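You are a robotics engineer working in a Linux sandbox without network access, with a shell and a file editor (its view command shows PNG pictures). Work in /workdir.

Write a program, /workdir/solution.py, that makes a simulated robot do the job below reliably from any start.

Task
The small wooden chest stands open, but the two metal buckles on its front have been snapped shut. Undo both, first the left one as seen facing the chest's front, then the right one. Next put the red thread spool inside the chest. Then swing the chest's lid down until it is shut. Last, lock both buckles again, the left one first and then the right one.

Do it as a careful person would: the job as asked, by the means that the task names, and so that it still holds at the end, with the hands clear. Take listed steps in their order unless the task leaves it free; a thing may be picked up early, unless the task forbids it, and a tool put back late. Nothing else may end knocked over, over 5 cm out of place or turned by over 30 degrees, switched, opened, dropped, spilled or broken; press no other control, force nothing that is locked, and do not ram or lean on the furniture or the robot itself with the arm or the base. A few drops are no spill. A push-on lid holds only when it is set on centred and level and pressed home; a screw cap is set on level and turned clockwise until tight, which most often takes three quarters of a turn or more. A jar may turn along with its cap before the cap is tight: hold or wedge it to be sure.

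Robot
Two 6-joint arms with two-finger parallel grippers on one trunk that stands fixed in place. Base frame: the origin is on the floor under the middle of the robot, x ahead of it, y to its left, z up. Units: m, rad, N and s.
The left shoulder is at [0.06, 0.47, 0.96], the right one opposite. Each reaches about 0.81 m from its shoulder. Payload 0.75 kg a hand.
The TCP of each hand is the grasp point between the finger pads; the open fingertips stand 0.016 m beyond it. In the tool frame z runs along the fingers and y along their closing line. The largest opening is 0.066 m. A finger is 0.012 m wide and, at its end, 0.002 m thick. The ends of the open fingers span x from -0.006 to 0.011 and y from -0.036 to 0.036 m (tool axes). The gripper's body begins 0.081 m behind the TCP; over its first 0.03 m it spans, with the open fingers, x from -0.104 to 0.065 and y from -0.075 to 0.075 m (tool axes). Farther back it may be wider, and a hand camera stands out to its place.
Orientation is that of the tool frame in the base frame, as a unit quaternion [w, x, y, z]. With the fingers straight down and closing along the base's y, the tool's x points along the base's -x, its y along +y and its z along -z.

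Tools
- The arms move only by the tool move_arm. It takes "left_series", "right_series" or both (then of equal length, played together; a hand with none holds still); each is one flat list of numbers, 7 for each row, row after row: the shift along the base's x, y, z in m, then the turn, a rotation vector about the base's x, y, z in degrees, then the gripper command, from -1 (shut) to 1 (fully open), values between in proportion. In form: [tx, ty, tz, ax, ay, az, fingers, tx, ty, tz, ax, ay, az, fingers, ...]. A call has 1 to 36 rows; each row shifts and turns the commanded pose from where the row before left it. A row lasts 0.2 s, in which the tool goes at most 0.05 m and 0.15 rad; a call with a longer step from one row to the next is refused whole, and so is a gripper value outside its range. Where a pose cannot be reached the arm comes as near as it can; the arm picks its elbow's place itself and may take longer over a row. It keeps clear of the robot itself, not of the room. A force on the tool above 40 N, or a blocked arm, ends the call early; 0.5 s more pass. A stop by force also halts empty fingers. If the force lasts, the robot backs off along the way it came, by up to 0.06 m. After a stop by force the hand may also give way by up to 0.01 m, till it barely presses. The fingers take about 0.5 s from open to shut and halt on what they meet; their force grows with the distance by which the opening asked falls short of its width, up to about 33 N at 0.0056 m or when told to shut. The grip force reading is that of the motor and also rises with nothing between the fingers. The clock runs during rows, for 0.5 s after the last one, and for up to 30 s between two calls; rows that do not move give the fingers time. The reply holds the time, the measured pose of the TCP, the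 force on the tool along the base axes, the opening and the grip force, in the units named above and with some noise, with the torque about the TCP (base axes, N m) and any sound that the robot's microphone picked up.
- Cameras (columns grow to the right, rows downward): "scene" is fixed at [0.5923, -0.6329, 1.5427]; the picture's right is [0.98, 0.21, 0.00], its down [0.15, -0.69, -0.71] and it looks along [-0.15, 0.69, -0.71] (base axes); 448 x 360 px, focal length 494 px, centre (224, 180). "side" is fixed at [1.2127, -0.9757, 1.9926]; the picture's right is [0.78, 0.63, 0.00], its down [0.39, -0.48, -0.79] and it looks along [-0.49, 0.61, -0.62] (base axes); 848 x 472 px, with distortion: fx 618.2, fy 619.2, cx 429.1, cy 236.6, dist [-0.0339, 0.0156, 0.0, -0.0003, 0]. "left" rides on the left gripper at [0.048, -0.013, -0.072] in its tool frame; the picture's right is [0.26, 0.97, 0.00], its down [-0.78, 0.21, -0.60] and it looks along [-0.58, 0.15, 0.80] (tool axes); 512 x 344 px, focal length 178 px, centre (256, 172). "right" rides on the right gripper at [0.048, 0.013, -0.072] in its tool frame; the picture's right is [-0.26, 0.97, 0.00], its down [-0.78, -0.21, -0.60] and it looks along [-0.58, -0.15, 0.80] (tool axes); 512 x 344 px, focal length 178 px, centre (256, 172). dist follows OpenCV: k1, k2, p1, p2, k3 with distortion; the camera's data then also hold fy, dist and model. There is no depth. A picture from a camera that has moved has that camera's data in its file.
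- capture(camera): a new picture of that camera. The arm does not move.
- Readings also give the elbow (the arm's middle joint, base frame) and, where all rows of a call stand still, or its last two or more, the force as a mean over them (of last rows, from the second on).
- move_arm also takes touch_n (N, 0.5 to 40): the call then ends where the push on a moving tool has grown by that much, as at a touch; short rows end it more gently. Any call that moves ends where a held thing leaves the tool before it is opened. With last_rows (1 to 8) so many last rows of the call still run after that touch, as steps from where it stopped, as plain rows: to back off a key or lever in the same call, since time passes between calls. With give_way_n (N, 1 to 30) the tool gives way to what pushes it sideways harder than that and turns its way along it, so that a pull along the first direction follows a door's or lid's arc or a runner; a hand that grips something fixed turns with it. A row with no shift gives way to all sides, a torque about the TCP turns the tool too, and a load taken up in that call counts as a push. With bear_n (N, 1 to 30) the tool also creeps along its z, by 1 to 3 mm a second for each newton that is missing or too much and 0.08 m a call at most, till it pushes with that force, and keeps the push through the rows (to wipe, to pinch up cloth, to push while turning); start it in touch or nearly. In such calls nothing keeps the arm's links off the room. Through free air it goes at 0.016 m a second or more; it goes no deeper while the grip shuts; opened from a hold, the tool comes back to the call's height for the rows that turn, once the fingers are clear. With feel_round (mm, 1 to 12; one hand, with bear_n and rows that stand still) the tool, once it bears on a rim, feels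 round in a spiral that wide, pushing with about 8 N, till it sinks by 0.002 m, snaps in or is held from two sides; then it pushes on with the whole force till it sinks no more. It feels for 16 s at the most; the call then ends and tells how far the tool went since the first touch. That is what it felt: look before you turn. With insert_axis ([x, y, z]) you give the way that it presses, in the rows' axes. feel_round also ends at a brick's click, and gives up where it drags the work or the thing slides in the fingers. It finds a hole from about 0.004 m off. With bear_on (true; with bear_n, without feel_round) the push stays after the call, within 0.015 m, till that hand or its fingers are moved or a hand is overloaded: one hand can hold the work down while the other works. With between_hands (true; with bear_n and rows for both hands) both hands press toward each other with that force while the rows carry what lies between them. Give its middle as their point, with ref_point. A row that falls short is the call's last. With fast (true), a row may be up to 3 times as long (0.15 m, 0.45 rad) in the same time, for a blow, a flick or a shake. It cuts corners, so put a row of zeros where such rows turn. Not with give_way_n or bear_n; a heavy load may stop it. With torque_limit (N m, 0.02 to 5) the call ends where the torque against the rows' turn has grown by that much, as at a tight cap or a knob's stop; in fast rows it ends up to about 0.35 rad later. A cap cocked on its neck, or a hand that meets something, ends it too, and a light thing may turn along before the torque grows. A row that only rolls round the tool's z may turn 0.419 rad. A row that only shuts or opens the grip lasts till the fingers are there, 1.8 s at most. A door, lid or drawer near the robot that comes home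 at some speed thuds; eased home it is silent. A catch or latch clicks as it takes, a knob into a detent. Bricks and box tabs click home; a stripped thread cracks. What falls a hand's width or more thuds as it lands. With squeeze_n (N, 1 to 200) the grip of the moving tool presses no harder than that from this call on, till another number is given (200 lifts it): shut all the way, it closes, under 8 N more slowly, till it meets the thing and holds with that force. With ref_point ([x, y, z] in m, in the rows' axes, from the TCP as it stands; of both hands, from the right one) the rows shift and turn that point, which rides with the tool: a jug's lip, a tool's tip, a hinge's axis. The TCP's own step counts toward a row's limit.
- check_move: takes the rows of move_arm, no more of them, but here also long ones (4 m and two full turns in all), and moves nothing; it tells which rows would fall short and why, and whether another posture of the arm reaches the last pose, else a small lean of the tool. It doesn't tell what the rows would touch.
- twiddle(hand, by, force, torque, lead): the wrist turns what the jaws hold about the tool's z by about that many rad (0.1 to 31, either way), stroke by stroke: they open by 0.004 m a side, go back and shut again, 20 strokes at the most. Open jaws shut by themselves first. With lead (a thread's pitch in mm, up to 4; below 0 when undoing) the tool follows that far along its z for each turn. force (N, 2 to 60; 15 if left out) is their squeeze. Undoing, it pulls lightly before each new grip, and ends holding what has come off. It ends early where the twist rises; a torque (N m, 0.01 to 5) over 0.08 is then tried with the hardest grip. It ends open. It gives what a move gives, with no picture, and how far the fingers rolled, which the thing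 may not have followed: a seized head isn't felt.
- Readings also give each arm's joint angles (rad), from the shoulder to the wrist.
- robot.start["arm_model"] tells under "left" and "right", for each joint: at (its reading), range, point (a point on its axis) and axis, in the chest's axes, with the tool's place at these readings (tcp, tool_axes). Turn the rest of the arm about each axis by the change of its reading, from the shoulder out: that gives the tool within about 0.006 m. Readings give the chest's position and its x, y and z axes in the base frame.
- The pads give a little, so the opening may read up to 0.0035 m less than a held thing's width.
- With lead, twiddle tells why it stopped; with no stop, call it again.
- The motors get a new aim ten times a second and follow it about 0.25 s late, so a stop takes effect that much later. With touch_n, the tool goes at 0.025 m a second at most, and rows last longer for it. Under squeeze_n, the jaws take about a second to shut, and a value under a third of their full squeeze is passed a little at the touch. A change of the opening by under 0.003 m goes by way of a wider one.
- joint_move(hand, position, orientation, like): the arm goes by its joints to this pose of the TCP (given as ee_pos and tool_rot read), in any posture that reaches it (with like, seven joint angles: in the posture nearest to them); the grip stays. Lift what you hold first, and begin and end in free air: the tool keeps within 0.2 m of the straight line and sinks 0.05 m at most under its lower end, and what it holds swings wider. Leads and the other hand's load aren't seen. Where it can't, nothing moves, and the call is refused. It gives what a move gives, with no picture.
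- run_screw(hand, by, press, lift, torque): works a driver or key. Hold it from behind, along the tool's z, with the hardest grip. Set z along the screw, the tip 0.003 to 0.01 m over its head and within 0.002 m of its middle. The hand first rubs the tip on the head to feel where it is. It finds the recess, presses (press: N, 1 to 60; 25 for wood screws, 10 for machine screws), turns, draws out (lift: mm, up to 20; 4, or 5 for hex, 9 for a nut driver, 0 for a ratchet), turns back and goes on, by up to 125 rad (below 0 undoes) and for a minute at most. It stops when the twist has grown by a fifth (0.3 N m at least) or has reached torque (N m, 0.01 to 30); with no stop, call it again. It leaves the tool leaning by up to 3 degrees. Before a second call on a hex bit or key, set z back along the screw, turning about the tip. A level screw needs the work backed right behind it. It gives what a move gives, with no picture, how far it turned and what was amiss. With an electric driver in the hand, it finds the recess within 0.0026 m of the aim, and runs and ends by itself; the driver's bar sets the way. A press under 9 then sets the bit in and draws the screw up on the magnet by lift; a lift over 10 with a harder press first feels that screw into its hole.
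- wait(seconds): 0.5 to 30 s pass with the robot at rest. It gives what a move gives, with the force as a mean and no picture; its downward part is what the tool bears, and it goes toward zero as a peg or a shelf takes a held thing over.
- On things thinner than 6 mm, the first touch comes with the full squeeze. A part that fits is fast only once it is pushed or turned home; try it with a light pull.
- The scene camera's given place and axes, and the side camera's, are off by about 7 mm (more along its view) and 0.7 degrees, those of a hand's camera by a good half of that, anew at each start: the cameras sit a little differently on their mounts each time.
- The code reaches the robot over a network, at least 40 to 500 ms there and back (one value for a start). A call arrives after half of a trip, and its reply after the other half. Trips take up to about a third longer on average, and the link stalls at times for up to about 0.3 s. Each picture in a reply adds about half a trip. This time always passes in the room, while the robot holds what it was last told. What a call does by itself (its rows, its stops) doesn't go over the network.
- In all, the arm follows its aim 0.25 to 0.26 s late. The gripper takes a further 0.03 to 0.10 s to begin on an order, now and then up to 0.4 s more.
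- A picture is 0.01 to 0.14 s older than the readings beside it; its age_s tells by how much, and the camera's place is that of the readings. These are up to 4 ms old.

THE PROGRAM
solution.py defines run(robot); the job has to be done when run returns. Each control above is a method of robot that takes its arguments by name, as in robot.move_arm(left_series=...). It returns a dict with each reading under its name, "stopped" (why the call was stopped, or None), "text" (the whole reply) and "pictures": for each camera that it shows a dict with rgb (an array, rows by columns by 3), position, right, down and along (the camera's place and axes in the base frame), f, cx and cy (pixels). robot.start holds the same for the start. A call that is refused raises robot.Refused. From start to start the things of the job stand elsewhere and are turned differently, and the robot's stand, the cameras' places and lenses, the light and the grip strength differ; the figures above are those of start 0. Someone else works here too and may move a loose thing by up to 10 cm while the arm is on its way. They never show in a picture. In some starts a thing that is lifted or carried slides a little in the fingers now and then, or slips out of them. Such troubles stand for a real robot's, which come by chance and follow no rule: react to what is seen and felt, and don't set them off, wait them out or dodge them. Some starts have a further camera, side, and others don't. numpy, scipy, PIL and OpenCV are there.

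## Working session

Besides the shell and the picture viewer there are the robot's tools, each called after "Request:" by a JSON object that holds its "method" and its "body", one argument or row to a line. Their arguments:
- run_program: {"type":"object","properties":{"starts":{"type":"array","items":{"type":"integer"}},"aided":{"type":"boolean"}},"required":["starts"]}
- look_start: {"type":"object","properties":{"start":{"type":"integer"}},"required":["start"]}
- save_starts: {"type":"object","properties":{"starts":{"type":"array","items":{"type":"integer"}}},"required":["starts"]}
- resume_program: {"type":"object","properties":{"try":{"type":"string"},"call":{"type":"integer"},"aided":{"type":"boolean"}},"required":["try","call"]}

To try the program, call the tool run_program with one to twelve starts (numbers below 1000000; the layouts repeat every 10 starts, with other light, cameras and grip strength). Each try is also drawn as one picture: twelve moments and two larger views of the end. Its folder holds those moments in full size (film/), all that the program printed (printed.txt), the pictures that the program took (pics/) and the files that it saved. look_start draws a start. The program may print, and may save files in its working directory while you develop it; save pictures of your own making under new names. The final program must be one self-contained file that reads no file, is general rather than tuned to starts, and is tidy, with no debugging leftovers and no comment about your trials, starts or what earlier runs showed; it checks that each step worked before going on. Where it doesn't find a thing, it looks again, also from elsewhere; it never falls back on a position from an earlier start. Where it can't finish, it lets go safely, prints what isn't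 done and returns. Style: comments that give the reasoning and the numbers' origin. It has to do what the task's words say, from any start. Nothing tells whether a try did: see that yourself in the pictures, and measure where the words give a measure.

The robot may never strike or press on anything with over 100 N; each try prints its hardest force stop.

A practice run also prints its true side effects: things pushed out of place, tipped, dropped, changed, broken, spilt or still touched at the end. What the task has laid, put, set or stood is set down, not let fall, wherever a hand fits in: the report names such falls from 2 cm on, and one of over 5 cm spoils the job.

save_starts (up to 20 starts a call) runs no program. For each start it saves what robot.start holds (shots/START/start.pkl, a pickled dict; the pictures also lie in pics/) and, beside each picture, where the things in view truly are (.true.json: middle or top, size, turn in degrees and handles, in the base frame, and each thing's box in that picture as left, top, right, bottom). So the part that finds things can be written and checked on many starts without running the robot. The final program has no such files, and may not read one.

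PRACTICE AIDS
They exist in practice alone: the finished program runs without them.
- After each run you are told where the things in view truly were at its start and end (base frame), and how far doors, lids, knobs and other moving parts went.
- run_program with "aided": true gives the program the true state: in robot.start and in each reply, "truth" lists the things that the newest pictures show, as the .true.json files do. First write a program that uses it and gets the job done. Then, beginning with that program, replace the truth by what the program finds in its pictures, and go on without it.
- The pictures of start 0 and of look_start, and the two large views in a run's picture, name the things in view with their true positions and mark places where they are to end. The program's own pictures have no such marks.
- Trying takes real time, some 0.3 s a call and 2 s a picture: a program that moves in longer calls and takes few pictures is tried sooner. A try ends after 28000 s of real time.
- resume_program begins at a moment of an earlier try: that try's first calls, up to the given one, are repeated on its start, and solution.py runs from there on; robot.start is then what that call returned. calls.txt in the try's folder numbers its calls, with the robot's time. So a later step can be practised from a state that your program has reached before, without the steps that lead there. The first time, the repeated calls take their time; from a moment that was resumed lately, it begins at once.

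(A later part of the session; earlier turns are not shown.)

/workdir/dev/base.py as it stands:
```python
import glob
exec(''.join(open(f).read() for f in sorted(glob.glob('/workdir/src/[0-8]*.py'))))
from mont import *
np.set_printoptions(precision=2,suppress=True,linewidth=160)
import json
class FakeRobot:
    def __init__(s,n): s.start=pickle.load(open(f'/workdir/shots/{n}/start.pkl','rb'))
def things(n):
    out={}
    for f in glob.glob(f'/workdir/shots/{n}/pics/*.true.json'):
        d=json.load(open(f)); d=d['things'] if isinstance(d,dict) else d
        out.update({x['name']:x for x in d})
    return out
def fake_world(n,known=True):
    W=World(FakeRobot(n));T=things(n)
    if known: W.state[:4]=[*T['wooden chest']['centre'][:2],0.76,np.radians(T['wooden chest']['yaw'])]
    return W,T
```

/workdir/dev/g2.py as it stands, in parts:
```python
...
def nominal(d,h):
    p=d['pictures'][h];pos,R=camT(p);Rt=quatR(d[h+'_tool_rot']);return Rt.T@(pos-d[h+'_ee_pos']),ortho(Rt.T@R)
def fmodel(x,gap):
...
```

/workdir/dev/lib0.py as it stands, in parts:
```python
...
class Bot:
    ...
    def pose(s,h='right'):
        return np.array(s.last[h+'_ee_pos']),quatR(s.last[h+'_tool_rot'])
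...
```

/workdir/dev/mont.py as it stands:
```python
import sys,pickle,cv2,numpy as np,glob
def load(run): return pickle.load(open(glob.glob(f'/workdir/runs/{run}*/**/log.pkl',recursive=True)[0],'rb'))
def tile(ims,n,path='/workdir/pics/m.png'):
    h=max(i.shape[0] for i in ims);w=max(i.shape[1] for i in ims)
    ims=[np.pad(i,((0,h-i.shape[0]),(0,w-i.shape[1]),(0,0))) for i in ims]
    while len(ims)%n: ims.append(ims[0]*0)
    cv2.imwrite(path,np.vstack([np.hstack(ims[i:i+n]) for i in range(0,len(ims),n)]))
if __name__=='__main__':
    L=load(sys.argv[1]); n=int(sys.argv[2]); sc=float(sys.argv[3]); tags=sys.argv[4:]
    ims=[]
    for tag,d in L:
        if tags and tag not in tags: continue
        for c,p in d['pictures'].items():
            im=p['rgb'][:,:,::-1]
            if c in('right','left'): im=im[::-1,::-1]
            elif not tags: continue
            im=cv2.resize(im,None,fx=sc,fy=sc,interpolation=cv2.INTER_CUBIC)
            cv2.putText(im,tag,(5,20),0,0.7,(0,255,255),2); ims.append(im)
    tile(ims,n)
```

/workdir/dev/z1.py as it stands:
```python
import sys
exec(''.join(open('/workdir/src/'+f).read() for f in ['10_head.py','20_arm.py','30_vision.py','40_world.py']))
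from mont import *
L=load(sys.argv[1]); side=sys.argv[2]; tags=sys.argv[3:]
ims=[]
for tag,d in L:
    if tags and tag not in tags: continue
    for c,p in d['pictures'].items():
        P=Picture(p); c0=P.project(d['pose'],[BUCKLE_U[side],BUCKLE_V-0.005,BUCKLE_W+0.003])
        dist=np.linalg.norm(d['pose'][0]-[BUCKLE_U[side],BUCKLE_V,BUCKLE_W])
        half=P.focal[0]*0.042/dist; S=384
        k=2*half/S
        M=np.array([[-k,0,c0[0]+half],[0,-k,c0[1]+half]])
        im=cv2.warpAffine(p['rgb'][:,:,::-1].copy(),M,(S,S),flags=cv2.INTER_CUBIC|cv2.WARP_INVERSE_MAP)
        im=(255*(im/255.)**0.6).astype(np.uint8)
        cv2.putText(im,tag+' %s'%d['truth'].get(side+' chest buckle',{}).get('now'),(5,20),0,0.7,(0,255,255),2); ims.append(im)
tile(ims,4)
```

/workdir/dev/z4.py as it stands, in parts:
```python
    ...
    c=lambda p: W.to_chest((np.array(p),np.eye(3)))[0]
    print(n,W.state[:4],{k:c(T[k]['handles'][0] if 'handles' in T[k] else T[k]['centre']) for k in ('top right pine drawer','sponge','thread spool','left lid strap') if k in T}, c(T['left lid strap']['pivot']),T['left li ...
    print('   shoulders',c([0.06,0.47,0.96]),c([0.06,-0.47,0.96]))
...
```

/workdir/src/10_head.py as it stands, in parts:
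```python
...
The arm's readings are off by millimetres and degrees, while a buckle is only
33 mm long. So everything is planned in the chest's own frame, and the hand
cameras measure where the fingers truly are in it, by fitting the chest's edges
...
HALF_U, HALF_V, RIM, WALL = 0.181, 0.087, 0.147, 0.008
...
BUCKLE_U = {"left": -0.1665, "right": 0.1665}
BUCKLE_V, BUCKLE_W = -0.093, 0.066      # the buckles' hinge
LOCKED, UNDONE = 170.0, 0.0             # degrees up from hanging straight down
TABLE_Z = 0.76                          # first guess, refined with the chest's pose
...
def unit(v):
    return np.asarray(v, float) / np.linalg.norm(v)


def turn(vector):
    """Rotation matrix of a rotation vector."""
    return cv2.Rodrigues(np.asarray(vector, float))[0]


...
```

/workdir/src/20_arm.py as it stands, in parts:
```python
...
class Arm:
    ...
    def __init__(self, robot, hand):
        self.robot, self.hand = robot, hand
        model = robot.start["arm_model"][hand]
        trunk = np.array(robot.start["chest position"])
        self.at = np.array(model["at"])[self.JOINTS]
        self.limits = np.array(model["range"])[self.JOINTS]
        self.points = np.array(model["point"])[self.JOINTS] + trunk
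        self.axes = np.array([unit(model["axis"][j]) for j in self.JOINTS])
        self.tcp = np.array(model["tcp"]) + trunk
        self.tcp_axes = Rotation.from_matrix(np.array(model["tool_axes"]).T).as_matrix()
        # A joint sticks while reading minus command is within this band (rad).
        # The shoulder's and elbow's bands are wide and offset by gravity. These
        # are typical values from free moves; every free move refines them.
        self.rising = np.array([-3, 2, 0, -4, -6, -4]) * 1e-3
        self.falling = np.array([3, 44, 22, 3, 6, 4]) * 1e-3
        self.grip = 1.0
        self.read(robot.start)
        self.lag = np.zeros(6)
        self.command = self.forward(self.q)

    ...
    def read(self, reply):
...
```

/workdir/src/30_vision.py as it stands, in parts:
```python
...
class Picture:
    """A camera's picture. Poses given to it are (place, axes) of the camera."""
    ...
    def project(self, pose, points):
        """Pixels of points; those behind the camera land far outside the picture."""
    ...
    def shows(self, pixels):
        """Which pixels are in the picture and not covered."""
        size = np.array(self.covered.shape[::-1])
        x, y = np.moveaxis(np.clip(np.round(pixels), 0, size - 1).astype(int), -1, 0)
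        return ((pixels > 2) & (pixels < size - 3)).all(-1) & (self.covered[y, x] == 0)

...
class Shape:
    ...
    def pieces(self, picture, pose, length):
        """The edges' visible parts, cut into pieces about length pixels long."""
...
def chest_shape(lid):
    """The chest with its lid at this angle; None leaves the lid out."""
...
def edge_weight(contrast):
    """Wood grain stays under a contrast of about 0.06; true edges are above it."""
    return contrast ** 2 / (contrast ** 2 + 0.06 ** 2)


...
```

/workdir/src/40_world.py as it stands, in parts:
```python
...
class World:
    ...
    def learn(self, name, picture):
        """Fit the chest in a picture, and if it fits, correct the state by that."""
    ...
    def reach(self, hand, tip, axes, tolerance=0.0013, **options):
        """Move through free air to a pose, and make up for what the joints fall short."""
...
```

```bash
cd /workdir/dev; cat g1.py g2.py | head -80; cat > v1.py <<'E'
from base import *
ims=[]
for n in range(20):
    s=FakeRobot(n).start
    im=s['pictures']['scene']['rgb'][:,:,::-1].copy()
    print(n,list(s['pictures']),im.shape,s['pictures']['scene']['position'],s['pictures']['scene']['f'],things(n)['wooden chest']['centre'],things(n)['wooden chest']['yaw'],things(n).get('thread spool',{}).get('centre'))
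    k=360/im.shape[0]; im=cv2.resize(im,None,fx=k,fy=k); cv2.putText(im,str(n),(5,20),0,0.7,(0,255,255),2)
    if n<12: ims.append(im)
tile(ims,4)
E
python3 v1.py
```

```text
from mont import *
from trk import *
np.set_printoptions(precision=1,suppress=True,linewidth=180)
L=dict(load('006'))
def quatR(q): return Rot.from_quat([q[1],q[2],q[3],q[0]]).as_matrix()
d=L['f1'];p=d['pictures']['right'];pos,R=camT(p);Rt=quatR(d['right_tool_rot']);c=Rt.T@(pos-d['right_ee_pos']);Rc=Rt.T@R
print(c*1000,Rc*1000)
pts=dict(A=[(587,207),(931,118),(666,979),(838,933)],B=[(607,248),(934,167),(683,1021),(848,987)],H1=[(564,288),(975,197),(652,1062),(872,1015)],H2=[(463,711),(1224,636),(594,1492),(1037,1445)],
 U=[(518,683),(1180,645),(633,1470),(1037,1475)],K=[(335,392),(1165,215),(478,1155),(950,1050)],Bu=[(100,540),(1473,390),(297,1300),(1100,1240)],J=[(135,620),(1465,425),(328,1383),(1100,1270)])
for k,v in pts.items():
    px=np.array([((x-1)/3,((y%792 if y>=792 else y)-1)/3+80) for x,y in v])
    def f(X):
        Y=np.array([(X[0],s*(X[1]+g/2),X[2]) for g in(.0659,.0332) for s in(-1,1)]);return (proj(p,c,Rc,Y)[0]-px).ravel()
    r=least_squares(f,[0,0,0]);print(k,r.x*1000,r.fun)
    def f(X):
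        Y=np.array([(X[0],X[3]+s*(X[1]+g/2),X[2]) for g in(.0659,.0332) for s in(-1,1)]);return (proj(p,c,Rc,Y)[0]-px).ravel()
    r=least_squares(f,[0,0,0,0]);print('    ',k,r.x*1000,r.fun)
from mont import *
from trk import *
from scipy.sparse import lil_matrix
np.set_printoptions(precision=1,suppress=True,linewidth=180)
def quatR(q): return Rot.from_quat([q[1],q[2],q[3],q[0]]).as_matrix()
def nominal(d,h):
    p=d['pictures'][h];pos,R=camT(p);Rt=quatR(d[h+'_tool_rot']);return Rt.T@(pos-d[h+'_ee_pos']),ortho(Rt.T@R)
def fmodel(x,gap):
    A,B,U,O1,O2,H1,H2,H3=x.reshape(-1,3);E=[]
    for s in(-1,1):
        f=lambda X:np.array([X[0],s*(X[1]+gap/2),X[2]])
        for a,b,br in((A,B,(0,0,0)),(B,U,(0,0,0)),(O1,O2,(0,0,0)),(H1,H2,(-1,0,0)),(H1,H3,(1,0,0))): E.append((f(a),f(b),br))
    return np.array(E)
x0=np.array([[8.8,-.4,16.5],[-.5,-.6,16],[-22,5,-40],[8.6,.8,16],[13,12,-10],[2.5,1.6,-.5],[-15.8,6.3,-53],[5,3,-14]]).ravel()/1000
views=[]
for t,d in load('006'):
    if t in('f1','f0.5','f0','f-0.5'): views.append(('r0',d['pictures']['right'],d['right_finger_gap'],*nominal(d,'right')))
for i in range(1,20):
    d=pickle.load(open(f'../shots/{i}/start.pkl','rb'))
    for h in('right','left'): views.append((h[0]+str(i),d['pictures'][h],d[h+'_finger_gap'],*nominal(d,h)))
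print(views[4][3:],views[5][3:])
mask=np.zeros((344,512),bool)
if __name__=='__main__':
  p=views[0][1]
  # initial outer edge from clicked points
  def f(y):
    r=[]
    for g,s,pts in((.0659,-1,[(587,207),(230,398)]),(.0659,1,[(931,118),(1378,152)]),(.0332,-1,[(666,979),(360,1160)]),(.0332,1,[(838,933),(1150,991)])):
        a,b=proj(p,*views[0][3:],np.array([(y[0],s*(y[1]+g/2),.016),(y[2],s*(y[3]+g/2),-.02)]))[0];n=np.array([a[1]-b[1],b[0]-a[0]]);n/=np.linalg.norm(n)
        r+=[(np.array(((x-1)/3,(yy%792-1)/3+80))-a)@n for x,yy in pts]
    return r
  r=least_squares(f,[.008,.001,.015,.015]);print(r.x*1000,r.fun);x0[9:15]=[r.x[0],r.x[1],.016,r.x[2],r.x[3],-.02]
  x=x0.copy();names=sorted({v[0] for v in views});dx={}
  for rnd in range(4):
    Is=[]
    for nme,p,g,c,Rc in views:
        E=fmodel(x,g)
        if rnd==0:
            best=None
            for k in range(14):
                d0=np.r_[np.random.default_rng(k).normal(size=3)*.003*(k>0),0,0,0]
                ps,Rr,I=fit(p,*moved(c,Rc,d0),E,[],mask,((10,5),(6,2.5),(3,1)),(.004,.007))
                if best is None or I['score']>best[2]['score']: best=(ps,Rr,I)
            ps,Rr,I=best
            if nme not in dx: dx[nme]=np.r_[ps-c,Rot.from_matrix(Rr@Rc.T).as_rotvec()]
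        else: ps,Rr,I=fit(p,*moved(c,Rc,dx[nme]),E,[],mask,((4,1.5),(3,1)),(.004,.007))
        Is.append(I)
    def res(y):
        r=[]
        for (nme,p,g,c,Rc),I in zip(views,Is):
            E=fmodel(y[:24],g);ps,Rr=moved(c,Rc,y[24+6*names.index(nme):][:6]);A,Bq=ends(E,I['idx'],I['S'])
            e=(((proj(p,ps,Rr,A)[0]+proj(p,ps,Rr,Bq)[0])/2-I['pt'])*I['n']).sum(1)*np.sqrt(np.minimum(1,I['w']*5))*(2 if nme=='r0' else 1)
            r.append(np.sign(e)*np.sqrt(np.log1p(e**2/.25)))
        r.append((y[:24]-x0)/np.array([.01,.01,.01]*2+[.01,.01,.0001]*6));r.append((y[24:].reshape(-1,6)/np.repeat([.002,.004],3)).ravel())
        return np.concatenate(r)
    y0=np.r_[x,np.concatenate([dx[n] for n in names])]
    n=sum(len(I['w']) for I in Is);Sp=lil_matrix((n+len(y0),len(y0)));Sp[:n,:24]=1;k=0
    for v,I in zip(views,Is): j=24+6*names.index(v[0]);Sp[k:k+len(I['w']),j:j+6]=1;k+=len(I['w'])
    for j in range(len(y0)): Sp[n+j,j]=1
    r=least_squares(res,y0,jac_sparsity=Sp,x_scale='jac',max_nfev=30);x=r.x[:24];dx={n:r.x[24+6*i:][:6] for i,n in enumerate(names)}
    print((x.reshape(-1,3)*1000).round(1).tolist(),np.median(np.abs(r.fun[:n])))
  for v,I in zip(views,Is): print(v[0],round(I['score'],2),dx[v[0]][:3]*1000,np.degrees(dx[v[0]][3:]))
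  D=np.array(list(dx.values()));print(D.mean(0)*1000,D.std(0)*1000)
0 ['scene', 'right', 'left', 'side'] (360, 448, 3) [ 0.59 -0.63  1.54] 494.5 [0.565, -0.029, 0.833] -45.0 [0.439, -0.073, 0.781]
1 ['scene', 'right', 'left', 'side'] (360, 448, 3) [ 0.27 -0.6   1.62] 461.7 [0.601, 0.007, 0.833] -45.0 [0.537, -0.122, 0.781]
2 ['scene', 'right', 'left', 'side'] (360, 448, 3) [ 0.83 -0.55  1.49] 376.5 [0.598, 0.012, 0.833] -45.0 [0.519, -0.078, 0.781]
3 ['scene', 'right', 'left', 'side'] (360, 448, 3) [ 0.9  -0.53  1.83] 494.5 [0.532, 0.081, 0.833] -44.0 [0.373, -0.012, 0.781]
4 ['scene', 'right', 'left', 'side'] (360, 448, 3) [ 0.72 -0.59  1.66] 394.9 [0.601, 0.007, 0.833] -45.0 [0.472, -0.042, 0.781]
5 ['scene', 'right', 'left', 'side'] (360, 448, 3) [ 0.73 -0.66  1.44] 382.7 [0.565, -0.029, 0.833] -45.0 [0.385, -0.032, 0.781]
6 ['scene', 'right', 'left', 'side'] (360, 448, 3) [ 0.9  -0.4   1.59] 366.5 [0.565, -0.029, 0.833] -45.0 [0.518, -0.155, 0.781]
7 ['scene', 'right', 'left', 'side'] (360, 448, 3) [ 0.94 -0.51  1.43] 394.7 [0.565, -0.029, 0.833] -45.0 [0.552, -0.205, 0.781]
8 ['scene', 'right', 'left', 'side'] (360, 448, 3) [ 0.65 -0.5   1.49] 417.1 [0.495, 0.042, 0.833] -45.0 [0.38, -0.025, 0.781]
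9 ['scene', 'right', 'left', 'side'] (360, 448, 3) [ 0.76 -0.46  1.66] 347.7 [0.565, -0.028, 0.833] -45.0 [0.419, -0.071, 0.781]
10 ['scene', 'right', 'left', 'side'] (360, 448, 3) [ 0.86 -0.57  1.46] 384.2 [0.565, -0.029, 0.833] -45.0 [0.439, -0.073, 0.781]
11 ['scene', 'right', 'left', 'side'] (360, 448, 3) [ 0.86 -0.52  1.47] 397.4 [0.601, 0.007, 0.833] -45.0 [0.537, -0.121, 0.781]
12 ['scene', 'right', 'left', 'side'] (360, 448, 3) [ 0.52 -0.59  1.6 ] 494.5 [0.598, 0.012, 0.833] -45.0 [0.519, -0.078, 0.781]
13 ['scene', 'right', 'left', 'side'] (360, 448, 3) [ 0.8  -0.32  1.73] 367.2 [0.532, 0.081, 0.833] -44.0 [0.373, -0.012, 0.781]
14 ['scene', 'right', 'left', 'side'] (360, 448, 3) [ 0.92 -0.56  1.96] 464.7 [0.601, 0.007, 0.833] -45.0 [0.472, -0.042, 0.781]
15 ['scene', 'right', 'left', 'side'] (360, 448, 3) [ 0.82 -0.38  1.68] 347.0 [0.565, -0.029, 0.833] -45.0 [0.385, -0.032, 0.781]
16 ['scene', 'right', 'left', 'side'] (360, 448, 3) [ 0.51 -0.85  1.86] 494.5 [0.565, -0.029, 0.833] -45.0 [0.518, -0.155, 0.781]
17 ['scene', 'right', 'left', 'side'] (360, 448, 3) [ 0.33 -0.95  1.75] 494.5 [0.565, -0.029, 0.833] -45.0 [0.552, -0.205, 0.781]
18 ['scene', 'right', 'left', 'side'] (360, 448, 3) [ 0.81 -0.62  1.48] 399.3 [0.495, 0.042, 0.833] -45.0 [0.38, -0.025, 0.781]
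19 ['scene', 'right', 'left', 'side'] (360, 448, 3) [ 0.64 -0.66  1.48] 473.5 [0.565, -0.028, 0.833] -45.0 [0.419, -0.071, 0.781]
```

View /workdir/pics/m.png

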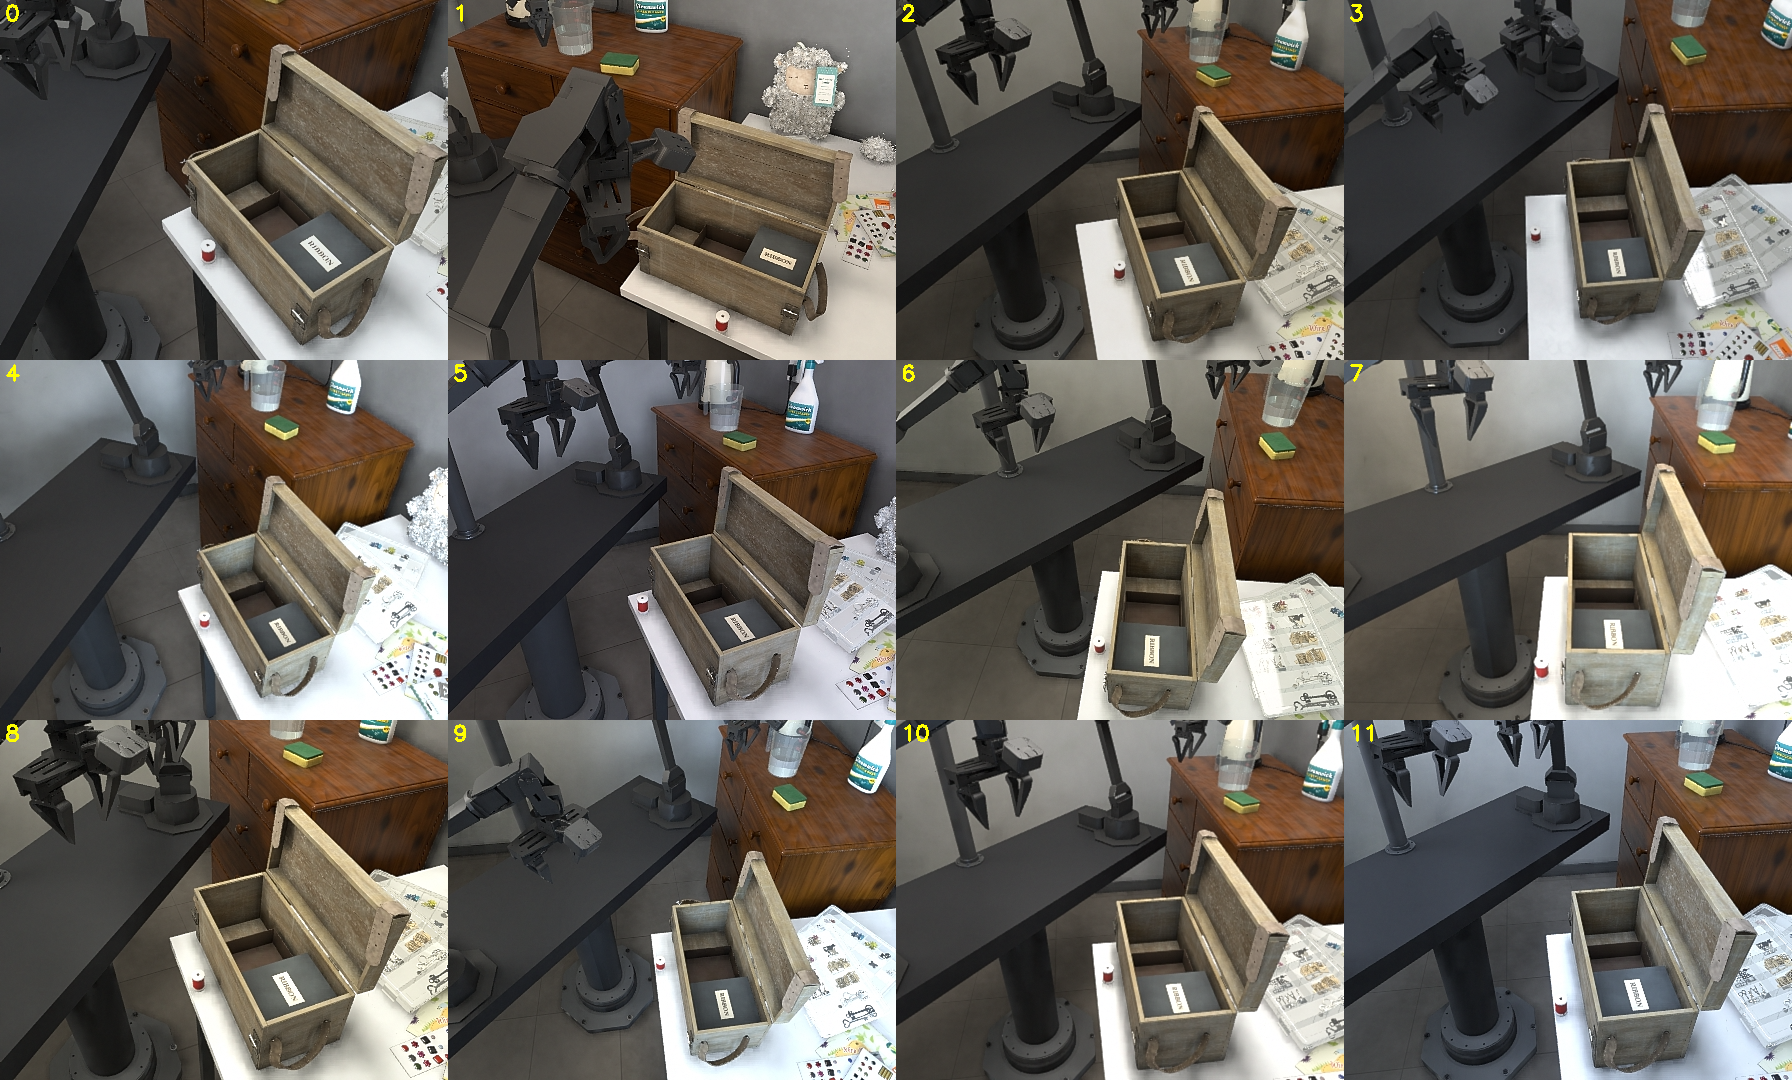

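```bash
cd /workdir; cat > src/32_search.py <<'E'
# ---------------------------------------------------------------- finding things

def in_frame(pose, frame):
    """A base-frame pose as seen from a chest that stands at (x, y, z, yaw)."""
    axes = turn([0, 0, frame[3]])
    return (pose[0] - frame[:3]) @ axes, axes.T @ pose[1]


def edge_maps(picture):
    """How much each pixel's surroundings look like an edge, for 8 ways of its normal."""
    dx, dy = (cv2.blur(cv2.Sobel(picture.smooth, -1, *order, scale=1 / 8), (3, 3))
              for order in ((1, 0), (0, 1)))
    brightness = cv2.blur(picture.smooth.mean(2), (5, 5)) + 15
    across = [np.sqrt(((dx * np.cos(a) + dy * np.sin(a)) ** 2).mean(2)) / brightness
              for a in np.arange(8) * np.pi / 8]
    # Clutter has contrast in all directions, an edge in only one.
    return np.array([cv2.GaussianBlur(edge_weight(np.maximum(a - 1.5 * across[i - 4], 0)), (0, 0), 2)
                     for i, a in enumerate(across)])


def chest_candidates(picture, lid, count=8):
    """The likeliest places (x, y, z, yaw) of the chest anywhere in the arms' reach."""
    maps, shape = edge_maps(picture), chest_shape(lid)
    size = np.array(maps.shape[:0:-1])
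    grid = np.mgrid[0.25:0.85:0.01, -0.5:0.5:0.01, TABLE_Z:TABLE_Z + 1].reshape(3, -1).T
    eye, axes = picture.given
    middle = eye + axes[:, 2] * (TABLE_Z + RIM - eye[2]) / axes[2, 2]
    scored = []
    for yaw in np.radians(np.arange(-180, 180, 4)):
        # Which edges show, and which way they run, hardly depends on the place.
        view = in_frame(picture.given, np.array([*middle[:2], TABLE_Z, yaw]))
        ends = shape.pieces(picture, view, 14)[:, :2]
        run = np.diff(picture.project(view, ends), axis=1)[:, 0]
        way = np.round(np.arctan2(-run[:, 0], run[:, 1]) * 8 / np.pi).astype(int) % 8
        pixels = picture.project(picture.given, grid[:, None] + ends.mean(1) @ turn([0, 0, yaw]).T)
        x, y = np.moveaxis(np.clip(np.round(pixels), 0, size - 1).astype(int), -1, 0)
        score = (maps[way, y, x] * picture.shows(pixels)).mean(1)
        scored += [(score[i], np.r_[grid[i], yaw]) for i in np.argsort(-score)[:30]]
    best = []
    for _, frame in sorted(scored, key=lambda entry: -entry[0]):
        if all(np.linalg.norm((frame - other) * [1, 1, 1, 0.2]) > 0.03 for other in best):
            best.append(frame)
    return best[:count]


E
cd dev; cat > v2.py <<'E'
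from base import *
import time
for n in range(20):
    W,T=fake_world(n,False);c=T['wooden chest']
    for cam in ('scene','side'):
        if cam not in W.robot.start['pictures']: continue
        P=Picture(W.robot.start['pictures'][cam]);t=time.time()
        C=chest_candidates(P,95);t1=time.time()-t
        out=[]
        for f in C:
            W,T=fake_world(n,False);W.state[:4]=f;W.learn(cam,P);out.append((P.found,W.state[:4].copy()))
        err=lambda f:np.r_[(f[:3]-[*c['centre'][:2],0.76])*1000,np.degrees(f[3])-c['yaw']]
        print(n,cam,'%.1fs %.1fs'%(t1,time.time()-t),err(C[0]),np.array([o[0] for o in out]),err(max(out,key=lambda o:o[0])[1]))
E
python3 v2.py
```

```text
Still running in the background as job /tmp/bash_jobs.1000/850f36722eb6 (pid 2418).
```

```bash
cat /tmp/bash_jobs.1000/850f36722eb6/stdout /tmp/bash_jobs.1000/850f36722eb6/stderr; top -bn1 | head -12
```

```text
top - 19:38:43 up  1:36,  0 users,  load average: 1.19, 0.99, 0.57
Tasks: 75 total, 2 running, 73 sleep, 0 d-sleep, 0 stopped, 0 zombie
%Cpu(s): 76.7 us,  4.7 sy,  0.0 ni, 16.3 id,  0.0 wa,  0.0 hi,  0.0 si,  2.3 st 
MiB Mem :   3987.3 total,   3583.8 free,    376.6 used,    244.4 buff/cache     
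MiB Swap:      0.0 total,      0.0 free,      0.0 used.   3610.7 avail Mem 

  PID USER      PR  NI    VIRT    RES    SHR S  %CPU  %MEM     TIME+ COMMAND
 2422 agent     20   0  580808 123196  48700 R 161.7   3.0  10:23.28 python3.13
  440 root      20   0   23652  17928   5552 S   4.9   0.4   0:43.60 python3.13
    1 root      10 -10   67704  13384   9976 S   0.0   0.3   0:21.54 process_a+
    2 root      20   0       0      0      0 S   0.0   0.0   0:00.00 kthreadd
    3 root      20   0       0      0      0 S   0.0   0.0   0:00.00 pool_work+
```

```bash
kill -- -$(cat /tmp/bash_jobs.1000/850f36722eb6/pid); cd /workdir/dev; export OMP_NUM_THREADS=1 OPENBLAS_NUM_THREADS=1; timeout 100 python3 -u v2.py
```

```text
0 scene 17.9s 19.7s [  5. -11.   0.   1.] [0.78 0.78 0.54 0.43 0.54 0.78 0.78 0.78] [ 4.34 -7.24 -5.16  0.98]
0 side 16.6s 18.6s [-5. -1.  0.  1.] [0.78 0.59 0.78 0.78 0.42 0.78 0.39 0.48] [12.84  7.03 -3.68 -0.16]
1 scene 16.2s 18.4s [-11.   3.   0.   1.] [0.76 0.7  0.76 0.76 0.76 0.66 0.76 0.69] [ 2.73 -5.51 -3.06  0.3 ]
1 side 20.4s 22.6s [-11.   3.   0.   1.] [0.74 0.49 0.74 0.7  0.75 0.75 0.74 0.36] [-15.07   6.48  -2.72   0.5 ]
2 scene 13.0s 14.9s [-8. 18.  0.  1.] [0.81 0.55 0.77 0.41 0.81 0.81 0.81 0.54] [-6.34  7.01 -0.58  0.93]
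```

```bash
cd /workdir; python3 - <<'E'
s=open('src/32_search.py').read()
s=s.replace("0.25:0.85:0.01, -0.5:0.5:0.01","0.3:0.8:0.014, -0.45:0.45:0.014").replace("np.arange(-180, 180, 4)):","np.arange(-180, 1, 4)):     # all ways in which its front faces the robot").replace("count=8","count=6")
open('src/32_search.py','w').write(s)
E
cd dev; export OMP_NUM_THREADS=1 OPENBLAS_NUM_THREADS=1; timeout 400 python3 -u v2.py
```

```text
0 scene 5.2s 6.9s [ 1. -1.  0.  1.] [0.78 0.78 0.78 0.78 0.78 0.47] [ -2.66 -12.66  -5.19   1.81]
0 side 4.5s 6.0s [ 1. -1.  0.  1.] [0.78 0.78 0.78 0.78 0.48 0.42] [13.75  5.36 -3.77 -0.16]
1 scene 4.4s 5.7s [-21.   5.   0.   1.] [0.76 0.76 0.76 0.76 0.76 0.76] [-13.7    1.93  -2.9    1.5 ]
1 side 4.5s 5.8s [-7.  5.  0.  1.] [0.74 0.74 0.7  0.74 0.7  0.74] [-4.9   0.59 -3.03  0.29]
2 scene 3.9s 5.2s [-4. 14.  0.  1.] [0.81 0.81 0.81 0.77 0.81 0.78] [-5.27  6.17 -0.59  0.91]
2 side 4.4s 5.8s [-4. 14.  0.  1.] [0.82 0.82 0.82 0.82 0.82 0.82] [14.32 -1.35 -0.81  0.67]
3 scene 4.5s 6.1s [ -8. -13.   0.   0.] [0.76 0.75 0.75 0.75 0.75 0.75] [-1.36 -4.79 -1.49  0.01]
3 side 5.8s 7.2s [-8. 15.  0.  0.] [0.74 0.74 0.74 0.45 0.74 0.38] [10.6   2.84 -5.86  0.7 ]
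4 scene 2.8s 4.1s [-7.  5.  0.  1.] [0.73 0.73 0.73 0.45 0.73 0.73] [ 2.38  2.03  1.55 -0.35]
4 side 3.4s 4.5s [7. 5. 0. 1.] [0.72 0.71 0.71 0.66 0.71 0.71] [ 3.11  9.32 -3.74  0.14]
5 scene 3.2s 4.5s [ 1. 13.  0.  1.] [0.8  0.8  0.8  0.46 0.8  0.8 ] [-2.64 10.9  -1.91  0.33]
5 side 4.7s 5.9s [15. 13.  0.  1.] [0.69 0.7  0.34 0.69 0.34 0.69] [27.91 -5.41 -6.01  0.31]
6 scene 3.8s 5.0s [ 1. 13.  0.  1.] [0.75 0.72 0.72 0.41 0.42 0.41] [ 4.9   4.03  0.71 -0.1 ]
6 side 6.1s 7.8s [ 1. -1.  0.  1.] [0.72 0.73 0.72 0.72 0.55 0.34] [ 13.67 -14.     1.15   0.22]
7 scene 3.6s 4.8s [-13.  13.   0.   1.] [0.67 0.64 0.33 0.36 0.33 0.36] [-7.93  8.91  1.17  0.16]
7 side 5.0s 6.4s [ 1. -1.  0.  1.] [0.72 0.72 0.72 0.72 0.72 0.43] [12.32 -7.9  -1.66  0.04]
8 scene 3.6s 4.9s [-13. -16.   0.   1.] [0.8 0.8 0.8 0.8 0.8 0.8] [ -9.3  -10.85  -6.57   1.39]
8 side 4.6s 6.0s [-13. -16.   0.   1.] [0.73 0.73 0.73 0.74 0.73 0.73] [-4.1   0.37 -5.39  1.2 ]
9 scene 3.6s 4.7s [-13.  12.   0.   1.] [0.73 0.72 0.72 0.44 0.72 0.45] [-2.35  2.89 -2.54  0.47]
9 side 4.4s 5.9s [ 1. 12.  0.  1.] [0.71 0.71 0.71 0.71 0.71 0.71] [18.62 -1.02 -3.85 -0.01]
10 scene 3.4s 4.5s [ 1. -1.  0.  1.] [0.76 0.76 0.47 0.76 0.75 0.76] [-5.6   8.9  -3.67  0.53]
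10 side 4.2s 5.5s [ 1. -1.  0.  1.] [0.81 0.8  0.81 0.81 0.81 0.81] [-21.21  17.74  -2.19   1.3 ]
11 scene 3.2s 4.5s [-7. -9.  0.  1.] [0.78 0.47 0.78 0.78 0.78 0.78] [-8.31 -2.14 -1.78 -0.06]
11 side 4.2s 5.3s [7. 5. 0. 1.] [0.75 0.75 0.75 0.45 0.75 0.75] [ 8.51  3.41 -2.42 -0.09]
12 scene 3.6s 4.8s [-18.   0.   0.   1.] [0.8  0.8  0.8  0.47 0.8  0.8 ] [ -4.95 -10.22  -3.67   0.67]
12 side 3.2s 4.3s [-4.  0.  0.  1.] [0.77 0.77 0.77 0.71 0.77 0.77] [ 5.3  -5.49 -5.2   0.08]
13 scene 3.2s 4.4s [6. 1. 0. 0.] [0.77 0.72 0.77 0.77 0.36 0.45] [13.45 -7.72  0.56  0.59]
13 side 4.4s 5.6s [6. 1. 0. 0.] [0.74 0.74 0.75 0.75 0.75 0.59] [24.57 -8.66 -3.93 -0.22]
14 scene 2.7s 3.7s [-21.  19.   0.   1.] [0.79 0.73 0.8  0.49 0.79 0.78] [-2.56  1.92 -6.06  0.3 ]
14 side 4.8s 6.1s [ 7. -9.  0.  1.] [0.75 0.74 0.75 0.74 0.46 0.75] [ 6.04 -6.01  0.42  0.57]
15 scene 2.8s 3.8s [-13.  -1.   0.   1.] [0.77 0.76 0.76 0.77 0.76 0.45] [-3.91  6.85 -3.34 -0.73]
15 side 3.2s 4.3s [15. -1.  0.  1.] [0.81 0.8  0.8  0.34 0.8  0.81] [10.64  4.1  -6.66  0.07]
16 scene 3.1s 4.1s [15. -1.  0.  1.] [0.81 0.81 0.8  0.81 0.8  0.8 ] [10.98  4.37 -5.45  0.17]
16 side 4.8s 6.1s [ 1. -1.  0.  1.] [0.55 0.41 0.41 0.55 0.55 0.5 ] [15.79 -6.36 -2.17 -0.09]
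17 scene 2.7s 3.8s [  1. -15.   0.   1.] [0.82 0.81 0.82 0.82 0.82 0.82] [-5.8  10.56 -9.08  0.77]
17 side 3.9s 5.0s [ 1. -1.  0.  1.] [0.71 0.71 0.71 0.71 0.49 0.71] [11.87 -8.43 -2.97  0.27]
18 scene 2.8s 4.0s [  1. -16.   0.   1.] [0.76 0.76 0.76 0.76 0.76 0.43] [-1.17 -4.93 -8.    0.07]
18 side 4.1s 5.2s [ 1. 12.  0.  1.] [0.77 0.78 0.76 0.77 0.77 0.78] [18.84 -1.79 -3.33  0.1 ]
19 scene 3.2s 4.4s [-13.  12.   0.   1.] [0.77 0.77 0.77 0.77 0.43 0.77] [-2.17  6.55 -4.88  0.76]
19 side 3.5s 4.7s [ 1. -2.  0.  1.] [0.78 0.78 0.77 0.78 0.78 0.78] [13.47 -2.52 -4.78  0.12]
```

```bash
cd /workdir/dev; python3 z1.py 011 left Lb L1d L1j L2j Rb w u8 L4j; cp ../pics/m.png ../pics/m1.png;  python3 z1.py 011 right Rb R1d R1j R2j w u8 R4j R5j; python3 - <<'E'
import cv2,numpy as np
cv2.imwrite('/workdir/pics/m.png',np.vstack([cv2.imread('/workdir/pics/m1.png'),cv2.imread('/workdir/pics/m.png')]))
E
```

```text
(no output)
```

View /workdir/pics/m.png

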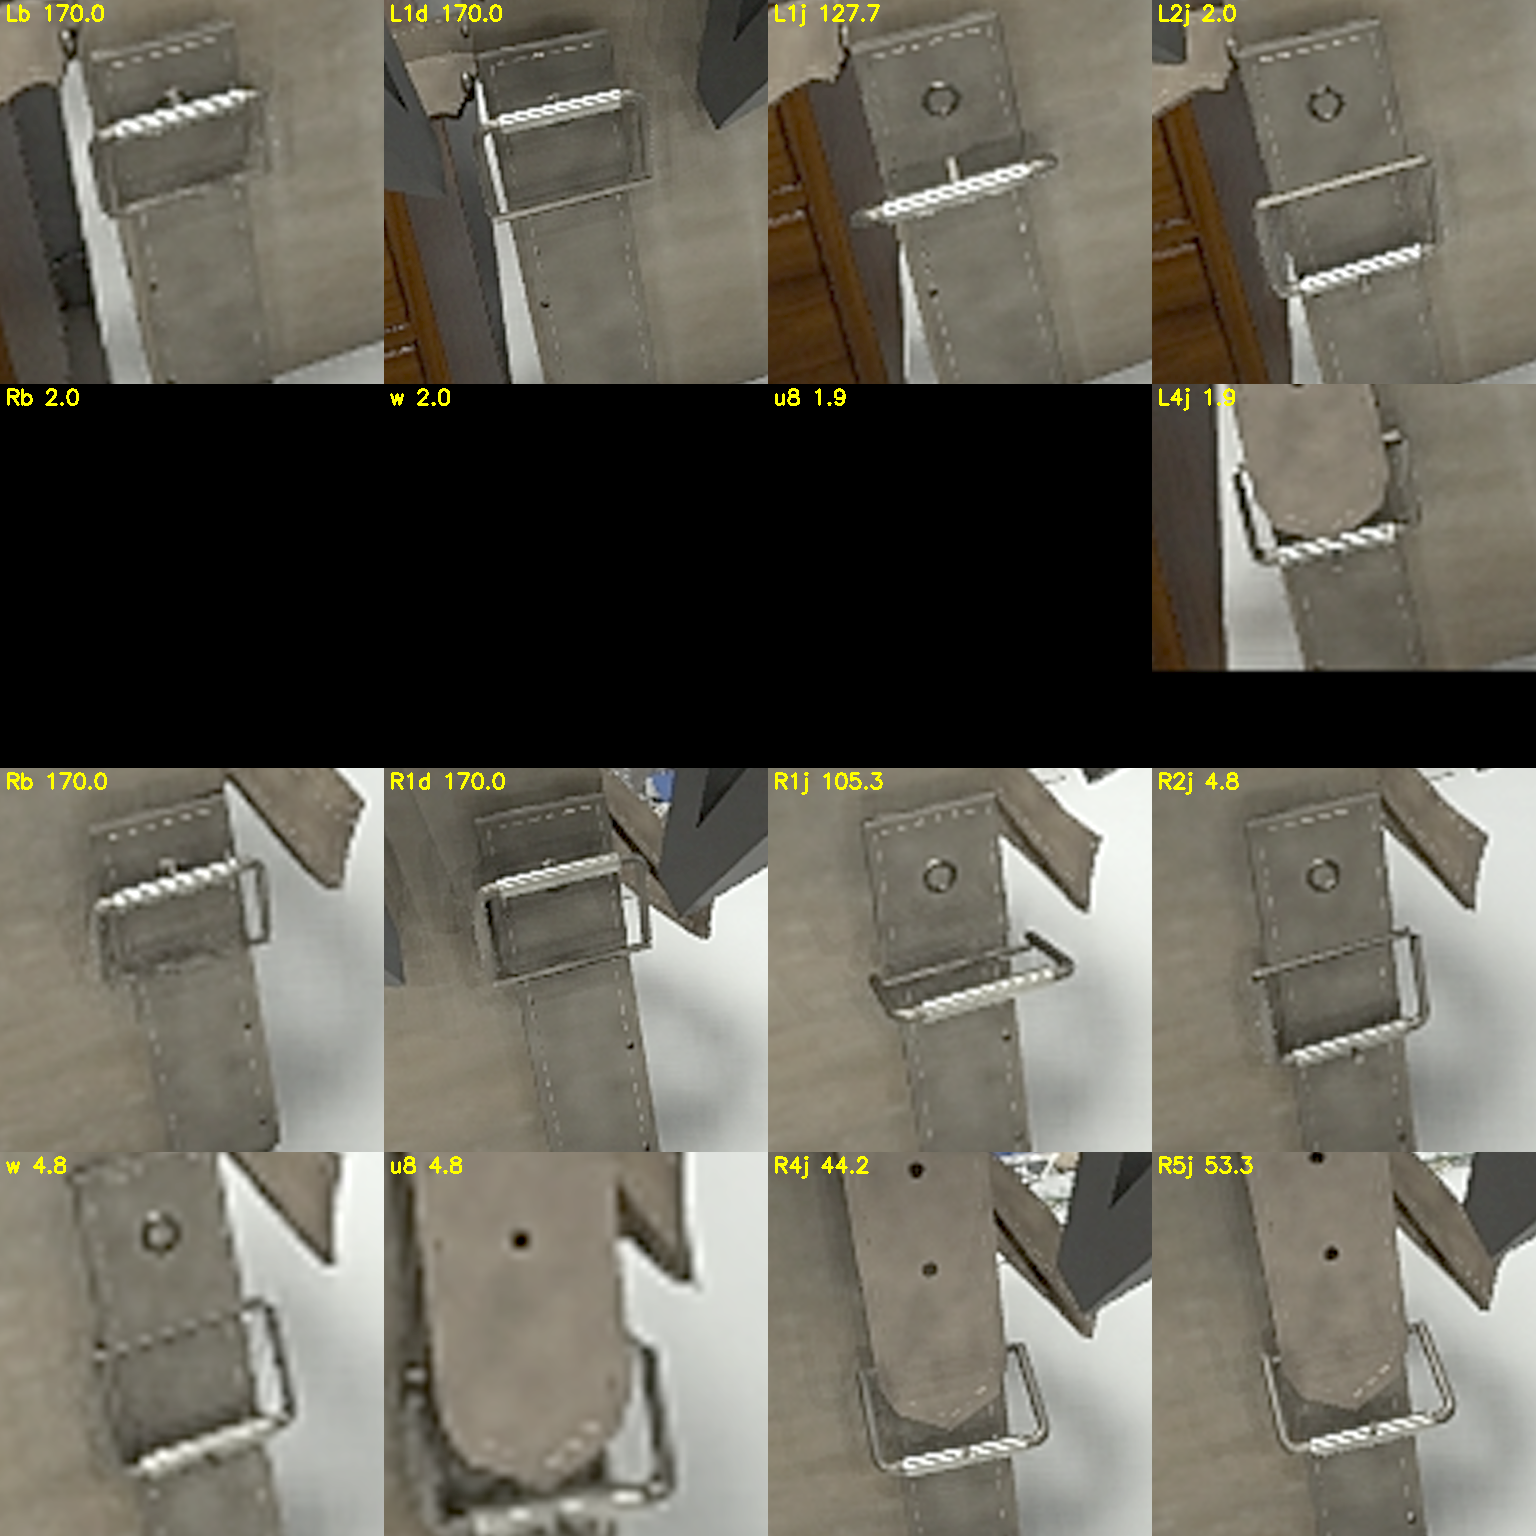

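```bash
cd /workdir; cat >> src/32_search.py <<'E'
def on_buckle(side, angle, radius=BUCKLE_LENGTH):
    """A point on the middle line of a buckle's loop that stands at this angle."""
    angle = np.radians(angle)
    return np.array([BUCKLE_U[side], BUCKLE_V - radius * np.sin(angle),
                     BUCKLE_W - radius * np.cos(angle)])


def bar_scores(picture, side, angles):
    """How much each angle's place of the buckle's shiny outer bar looks like it.

    The bar is brighter than what lies 3.5 mm to both sides, over its middle 22 mm.
    """
    scores = []
    for angle in angles:
        middle = on_buckle(side, angle)
        across = unit(np.cross([1, 0, 0], middle - picture.pose[0]))
        points = (middle + np.linspace(-0.011, 0.011, 15)[:, None] * [1, 0, 0]
                  + np.array([-0.0035, 0, 0.0035])[:, None, None] * across)
        pixels = picture.project(picture.pose, points)
        above, on, below = cv2.remap(picture.smooth, pixels.astype(np.float32), None,
                                     cv2.INTER_LINEAR).mean(2)
        ridge = (on - np.maximum(above, below)) / (on + 20)
        scores.append(np.mean(np.where(picture.shows(pixels).all(0), ridge, 0)))
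    return np.array(scores)


E
python3 - <<'E'
s=open('/workdir/src/10_head.py').read()
s=s.replace("33 mm long","20 mm long").replace("LOCKED, UNDONE =","BUCKLE_LENGTH = 0.020                   # from the hinge to the outer bar\nLOCKED, UNDONE =")
open('/workdir/src/10_head.py','w').write(s)
E
cd dev; cat > v3.py <<'E'
from base import *
import sys
A=np.arange(-6,180,2.)
for run in sys.argv[1:]:
  for tag,d in load(run):
    if 'pose' not in d or d.get('found',0)<0.7 or 'right' not in d['pictures']: continue
    P=Picture(d['pictures']['right']);P.pose=d['pose'];P.covered=d['covered']
    for side in BUCKLE_U:
        t=d['truth'].get(side+' chest buckle',{}).get('now')
        e=P.pose[0]-on_buckle(side,0,0)
        if t is None or np.linalg.norm(e)>0.2 or tag.endswith('g'): continue
        s=bar_scores(P,side,A);pk=[i for i in range(len(A)) if s[i]==s[max(0,i-5):i+6].max()];pk=sorted(pk,key=lambda i:-s[i])[:3]
        print(run,tag,side,'eye',(e*1000).round(),'view %.0f'%np.degrees(np.arctan2(-e[1],-e[2])),'true',t,[(int(A[i]),round(float(s[i]),2)) for i in pk])
E
python3 v3.py 010 011
```

```text
010 Lb left eye [ -15. -147.  130.] view 131 true 170.0 [(174, 0.57), (38, 0.02), (144, 0.0)]
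010 L1d left eye [ -15. -106.   56.] view 118 true 170.0 [(178, 0.64), (114, 0.06), (138, 0.04)]
010 L1e left eye [-14. -96.  50.] view 118 true 170.0 [(178, 0.66), (114, 0.14), (138, 0.04)]
010 L1j left eye [   7. -127.  101.] view 128 true 98.6 [(100, 0.49), (126, 0.18), (38, 0.02)]
010 L2d left eye [ -16. -133.   50.] view 110 true 98.6 [(100, 0.64), (126, 0.05), (-4, 0.0)]
010 L2e left eye [ -14. -112.   48.] view 113 true 98.6 [(102, 0.21), (126, 0.02), (150, 0.0)]
010 L2j left eye [   6. -128.  101.] view 128 true 0.7 [(-4, 0.53), (88, 0.44), (132, 0.44)]
010 Rb right eye [ -12. -147.  132.] view 132 true 170.0 [(174, 0.58), (148, 0.02), (64, -0.0)]
010 R1d right eye [ -15. -108.   56.] view 117 true 170.0 [(178, 0.59), (136, 0.01), (-4, -0.0)]
010 R1e right eye [-14. -97.  49.] view 117 true 170.0 [(178, 0.53), (134, 0.03), (98, 0.01)]
010 R1j right eye [ -32. -122.  107.] view 131 true 113.2 [(116, 0.35), (-6, -0.0), (164, -0.0)]
010 R2d right eye [ -14. -126.   66.] view 118 true 113.2 [(118, 0.48), (86, -0.0), (144, -0.02)]
010 R2e right eye [ -14. -109.   58.] view 118 true 113.2 [(118, 0.41), (144, 0.0), (34, -0.01)]
010 R2j right eye [ -32. -126.  101.] view 129 true 1.6 [(-2, 0.47), (88, 0.17), (132, 0.03)]
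010 s3 right eye [ -6. -31. 144.] view 168 true 1.6 [(-6, 0.0), (-4, 0.0), (-2, 0.0)]
010 Lbb left eye [ -10. -154.  104.] view 124 true 0.6 [(-2, 0.54), (78, 0.46), (126, 0.41)]
010 L3d left eye [ -11. -112.   20.] view 100 true 0.6 [(-4, 0.64), (44, 0.59), (76, 0.03)]
010 L3e left eye [-13. -97.  11.] view 96 true 0.6 [(-4, 0.63), (40, 0.56), (114, -0.02)]
010 L4d left eye [ -15. -107.   12.] view 97 true 0.4 [(-6, 0.64), (38, 0.59), (116, 0.01)]
010 L4e left eye [-14. -96.   9.] view 95 true 0.4 [(-4, 0.64), (38, 0.59), (96, 0.06)]
010 L5d left eye [ -15. -140.   27.] view 101 true 119.7 [(122, 0.76), (96, 0.24), (-2, -0.03)]
010 L5e left eye [ -13. -119.   22.] view 101 true 119.7 [(122, 0.41), (96, 0.15), (166, -0.02)]
010 R3d right eye [ -19. -107.   16.] view 99 true 1.6 [(-6, 0.51), (46, 0.32), (78, 0.05)]
010 R3e right eye [-18. -97.  10.] view 96 true 1.1 [(-6, 0.52), (40, 0.26), (116, 0.02)]
010 R4d right eye [ -17. -120.   24.] view 101 true 51.4 [(58, 0.5), (84, 0.08), (136, -0.02)]
010 R4e right eye [ -17. -110.   15.] view 98 true 51.4 [(56, 0.46), (114, 0.0), (80, 0.0)]
010 R5d right eye [ -14. -138.   28.] view 101 true 117.6 [(124, 0.59), (-6, -0.02), (16, -0.02)]
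010 R5e right eye [ -15. -120.   22.] view 100 true 117.6 [(124, 0.32), (98, 0.1), (178, 0.04)]
011 Lb left eye [ -18. -139.  129.] view 133 true 170.0 [(174, 0.64), (130, 0.05), (148, 0.02)]
011 L1d left eye [ -13. -106.   52.] view 116 true 170.0 [(178, 0.69), (114, 0.21), (138, 0.06)]
011 L1j left eye [   6. -122.  104.] view 130 true 127.7 [(130, 0.59), (62, 0.05), (32, 0.04)]
011 L2j left eye [   5. -125.   96.] view 128 true 2.0 [(-2, 0.61), (88, 0.53), (132, 0.37)]
011 Rb right eye [ -18. -145.  128.] view 131 true 170.0 [(174, 0.62), (146, 0.05), (-6, 0.0)]
011 R1d right eye [ -20. -108.   51.] view 115 true 170.0 [(178, 0.53), (138, 0.09), (-4, -0.0)]
011 R1j right eye [ -36. -127.   95.] view 127 true 105.3 [(108, 0.4), (140, 0.02), (24, -0.0)]
011 R2j right eye [ -33. -126.   95.] view 127 true 4.8 [(0, 0.55), (84, 0.27), (114, 0.0)]
011 s1 right eye [ -4. -76. 159.] view 154 true 4.8 [(-6, 0.0), (-4, 0.0), (-2, 0.0)]
011 u6 right eye [-22. -96.  96.] view 135 true 4.8 [(174, 0.01), (-6, 0.0), (-4, 0.0)]
011 Rbb right eye [  -6. -137.  124.] view 132 true 4.8 [(152, 0.02), (106, 0.0), (126, -0.01)]
```

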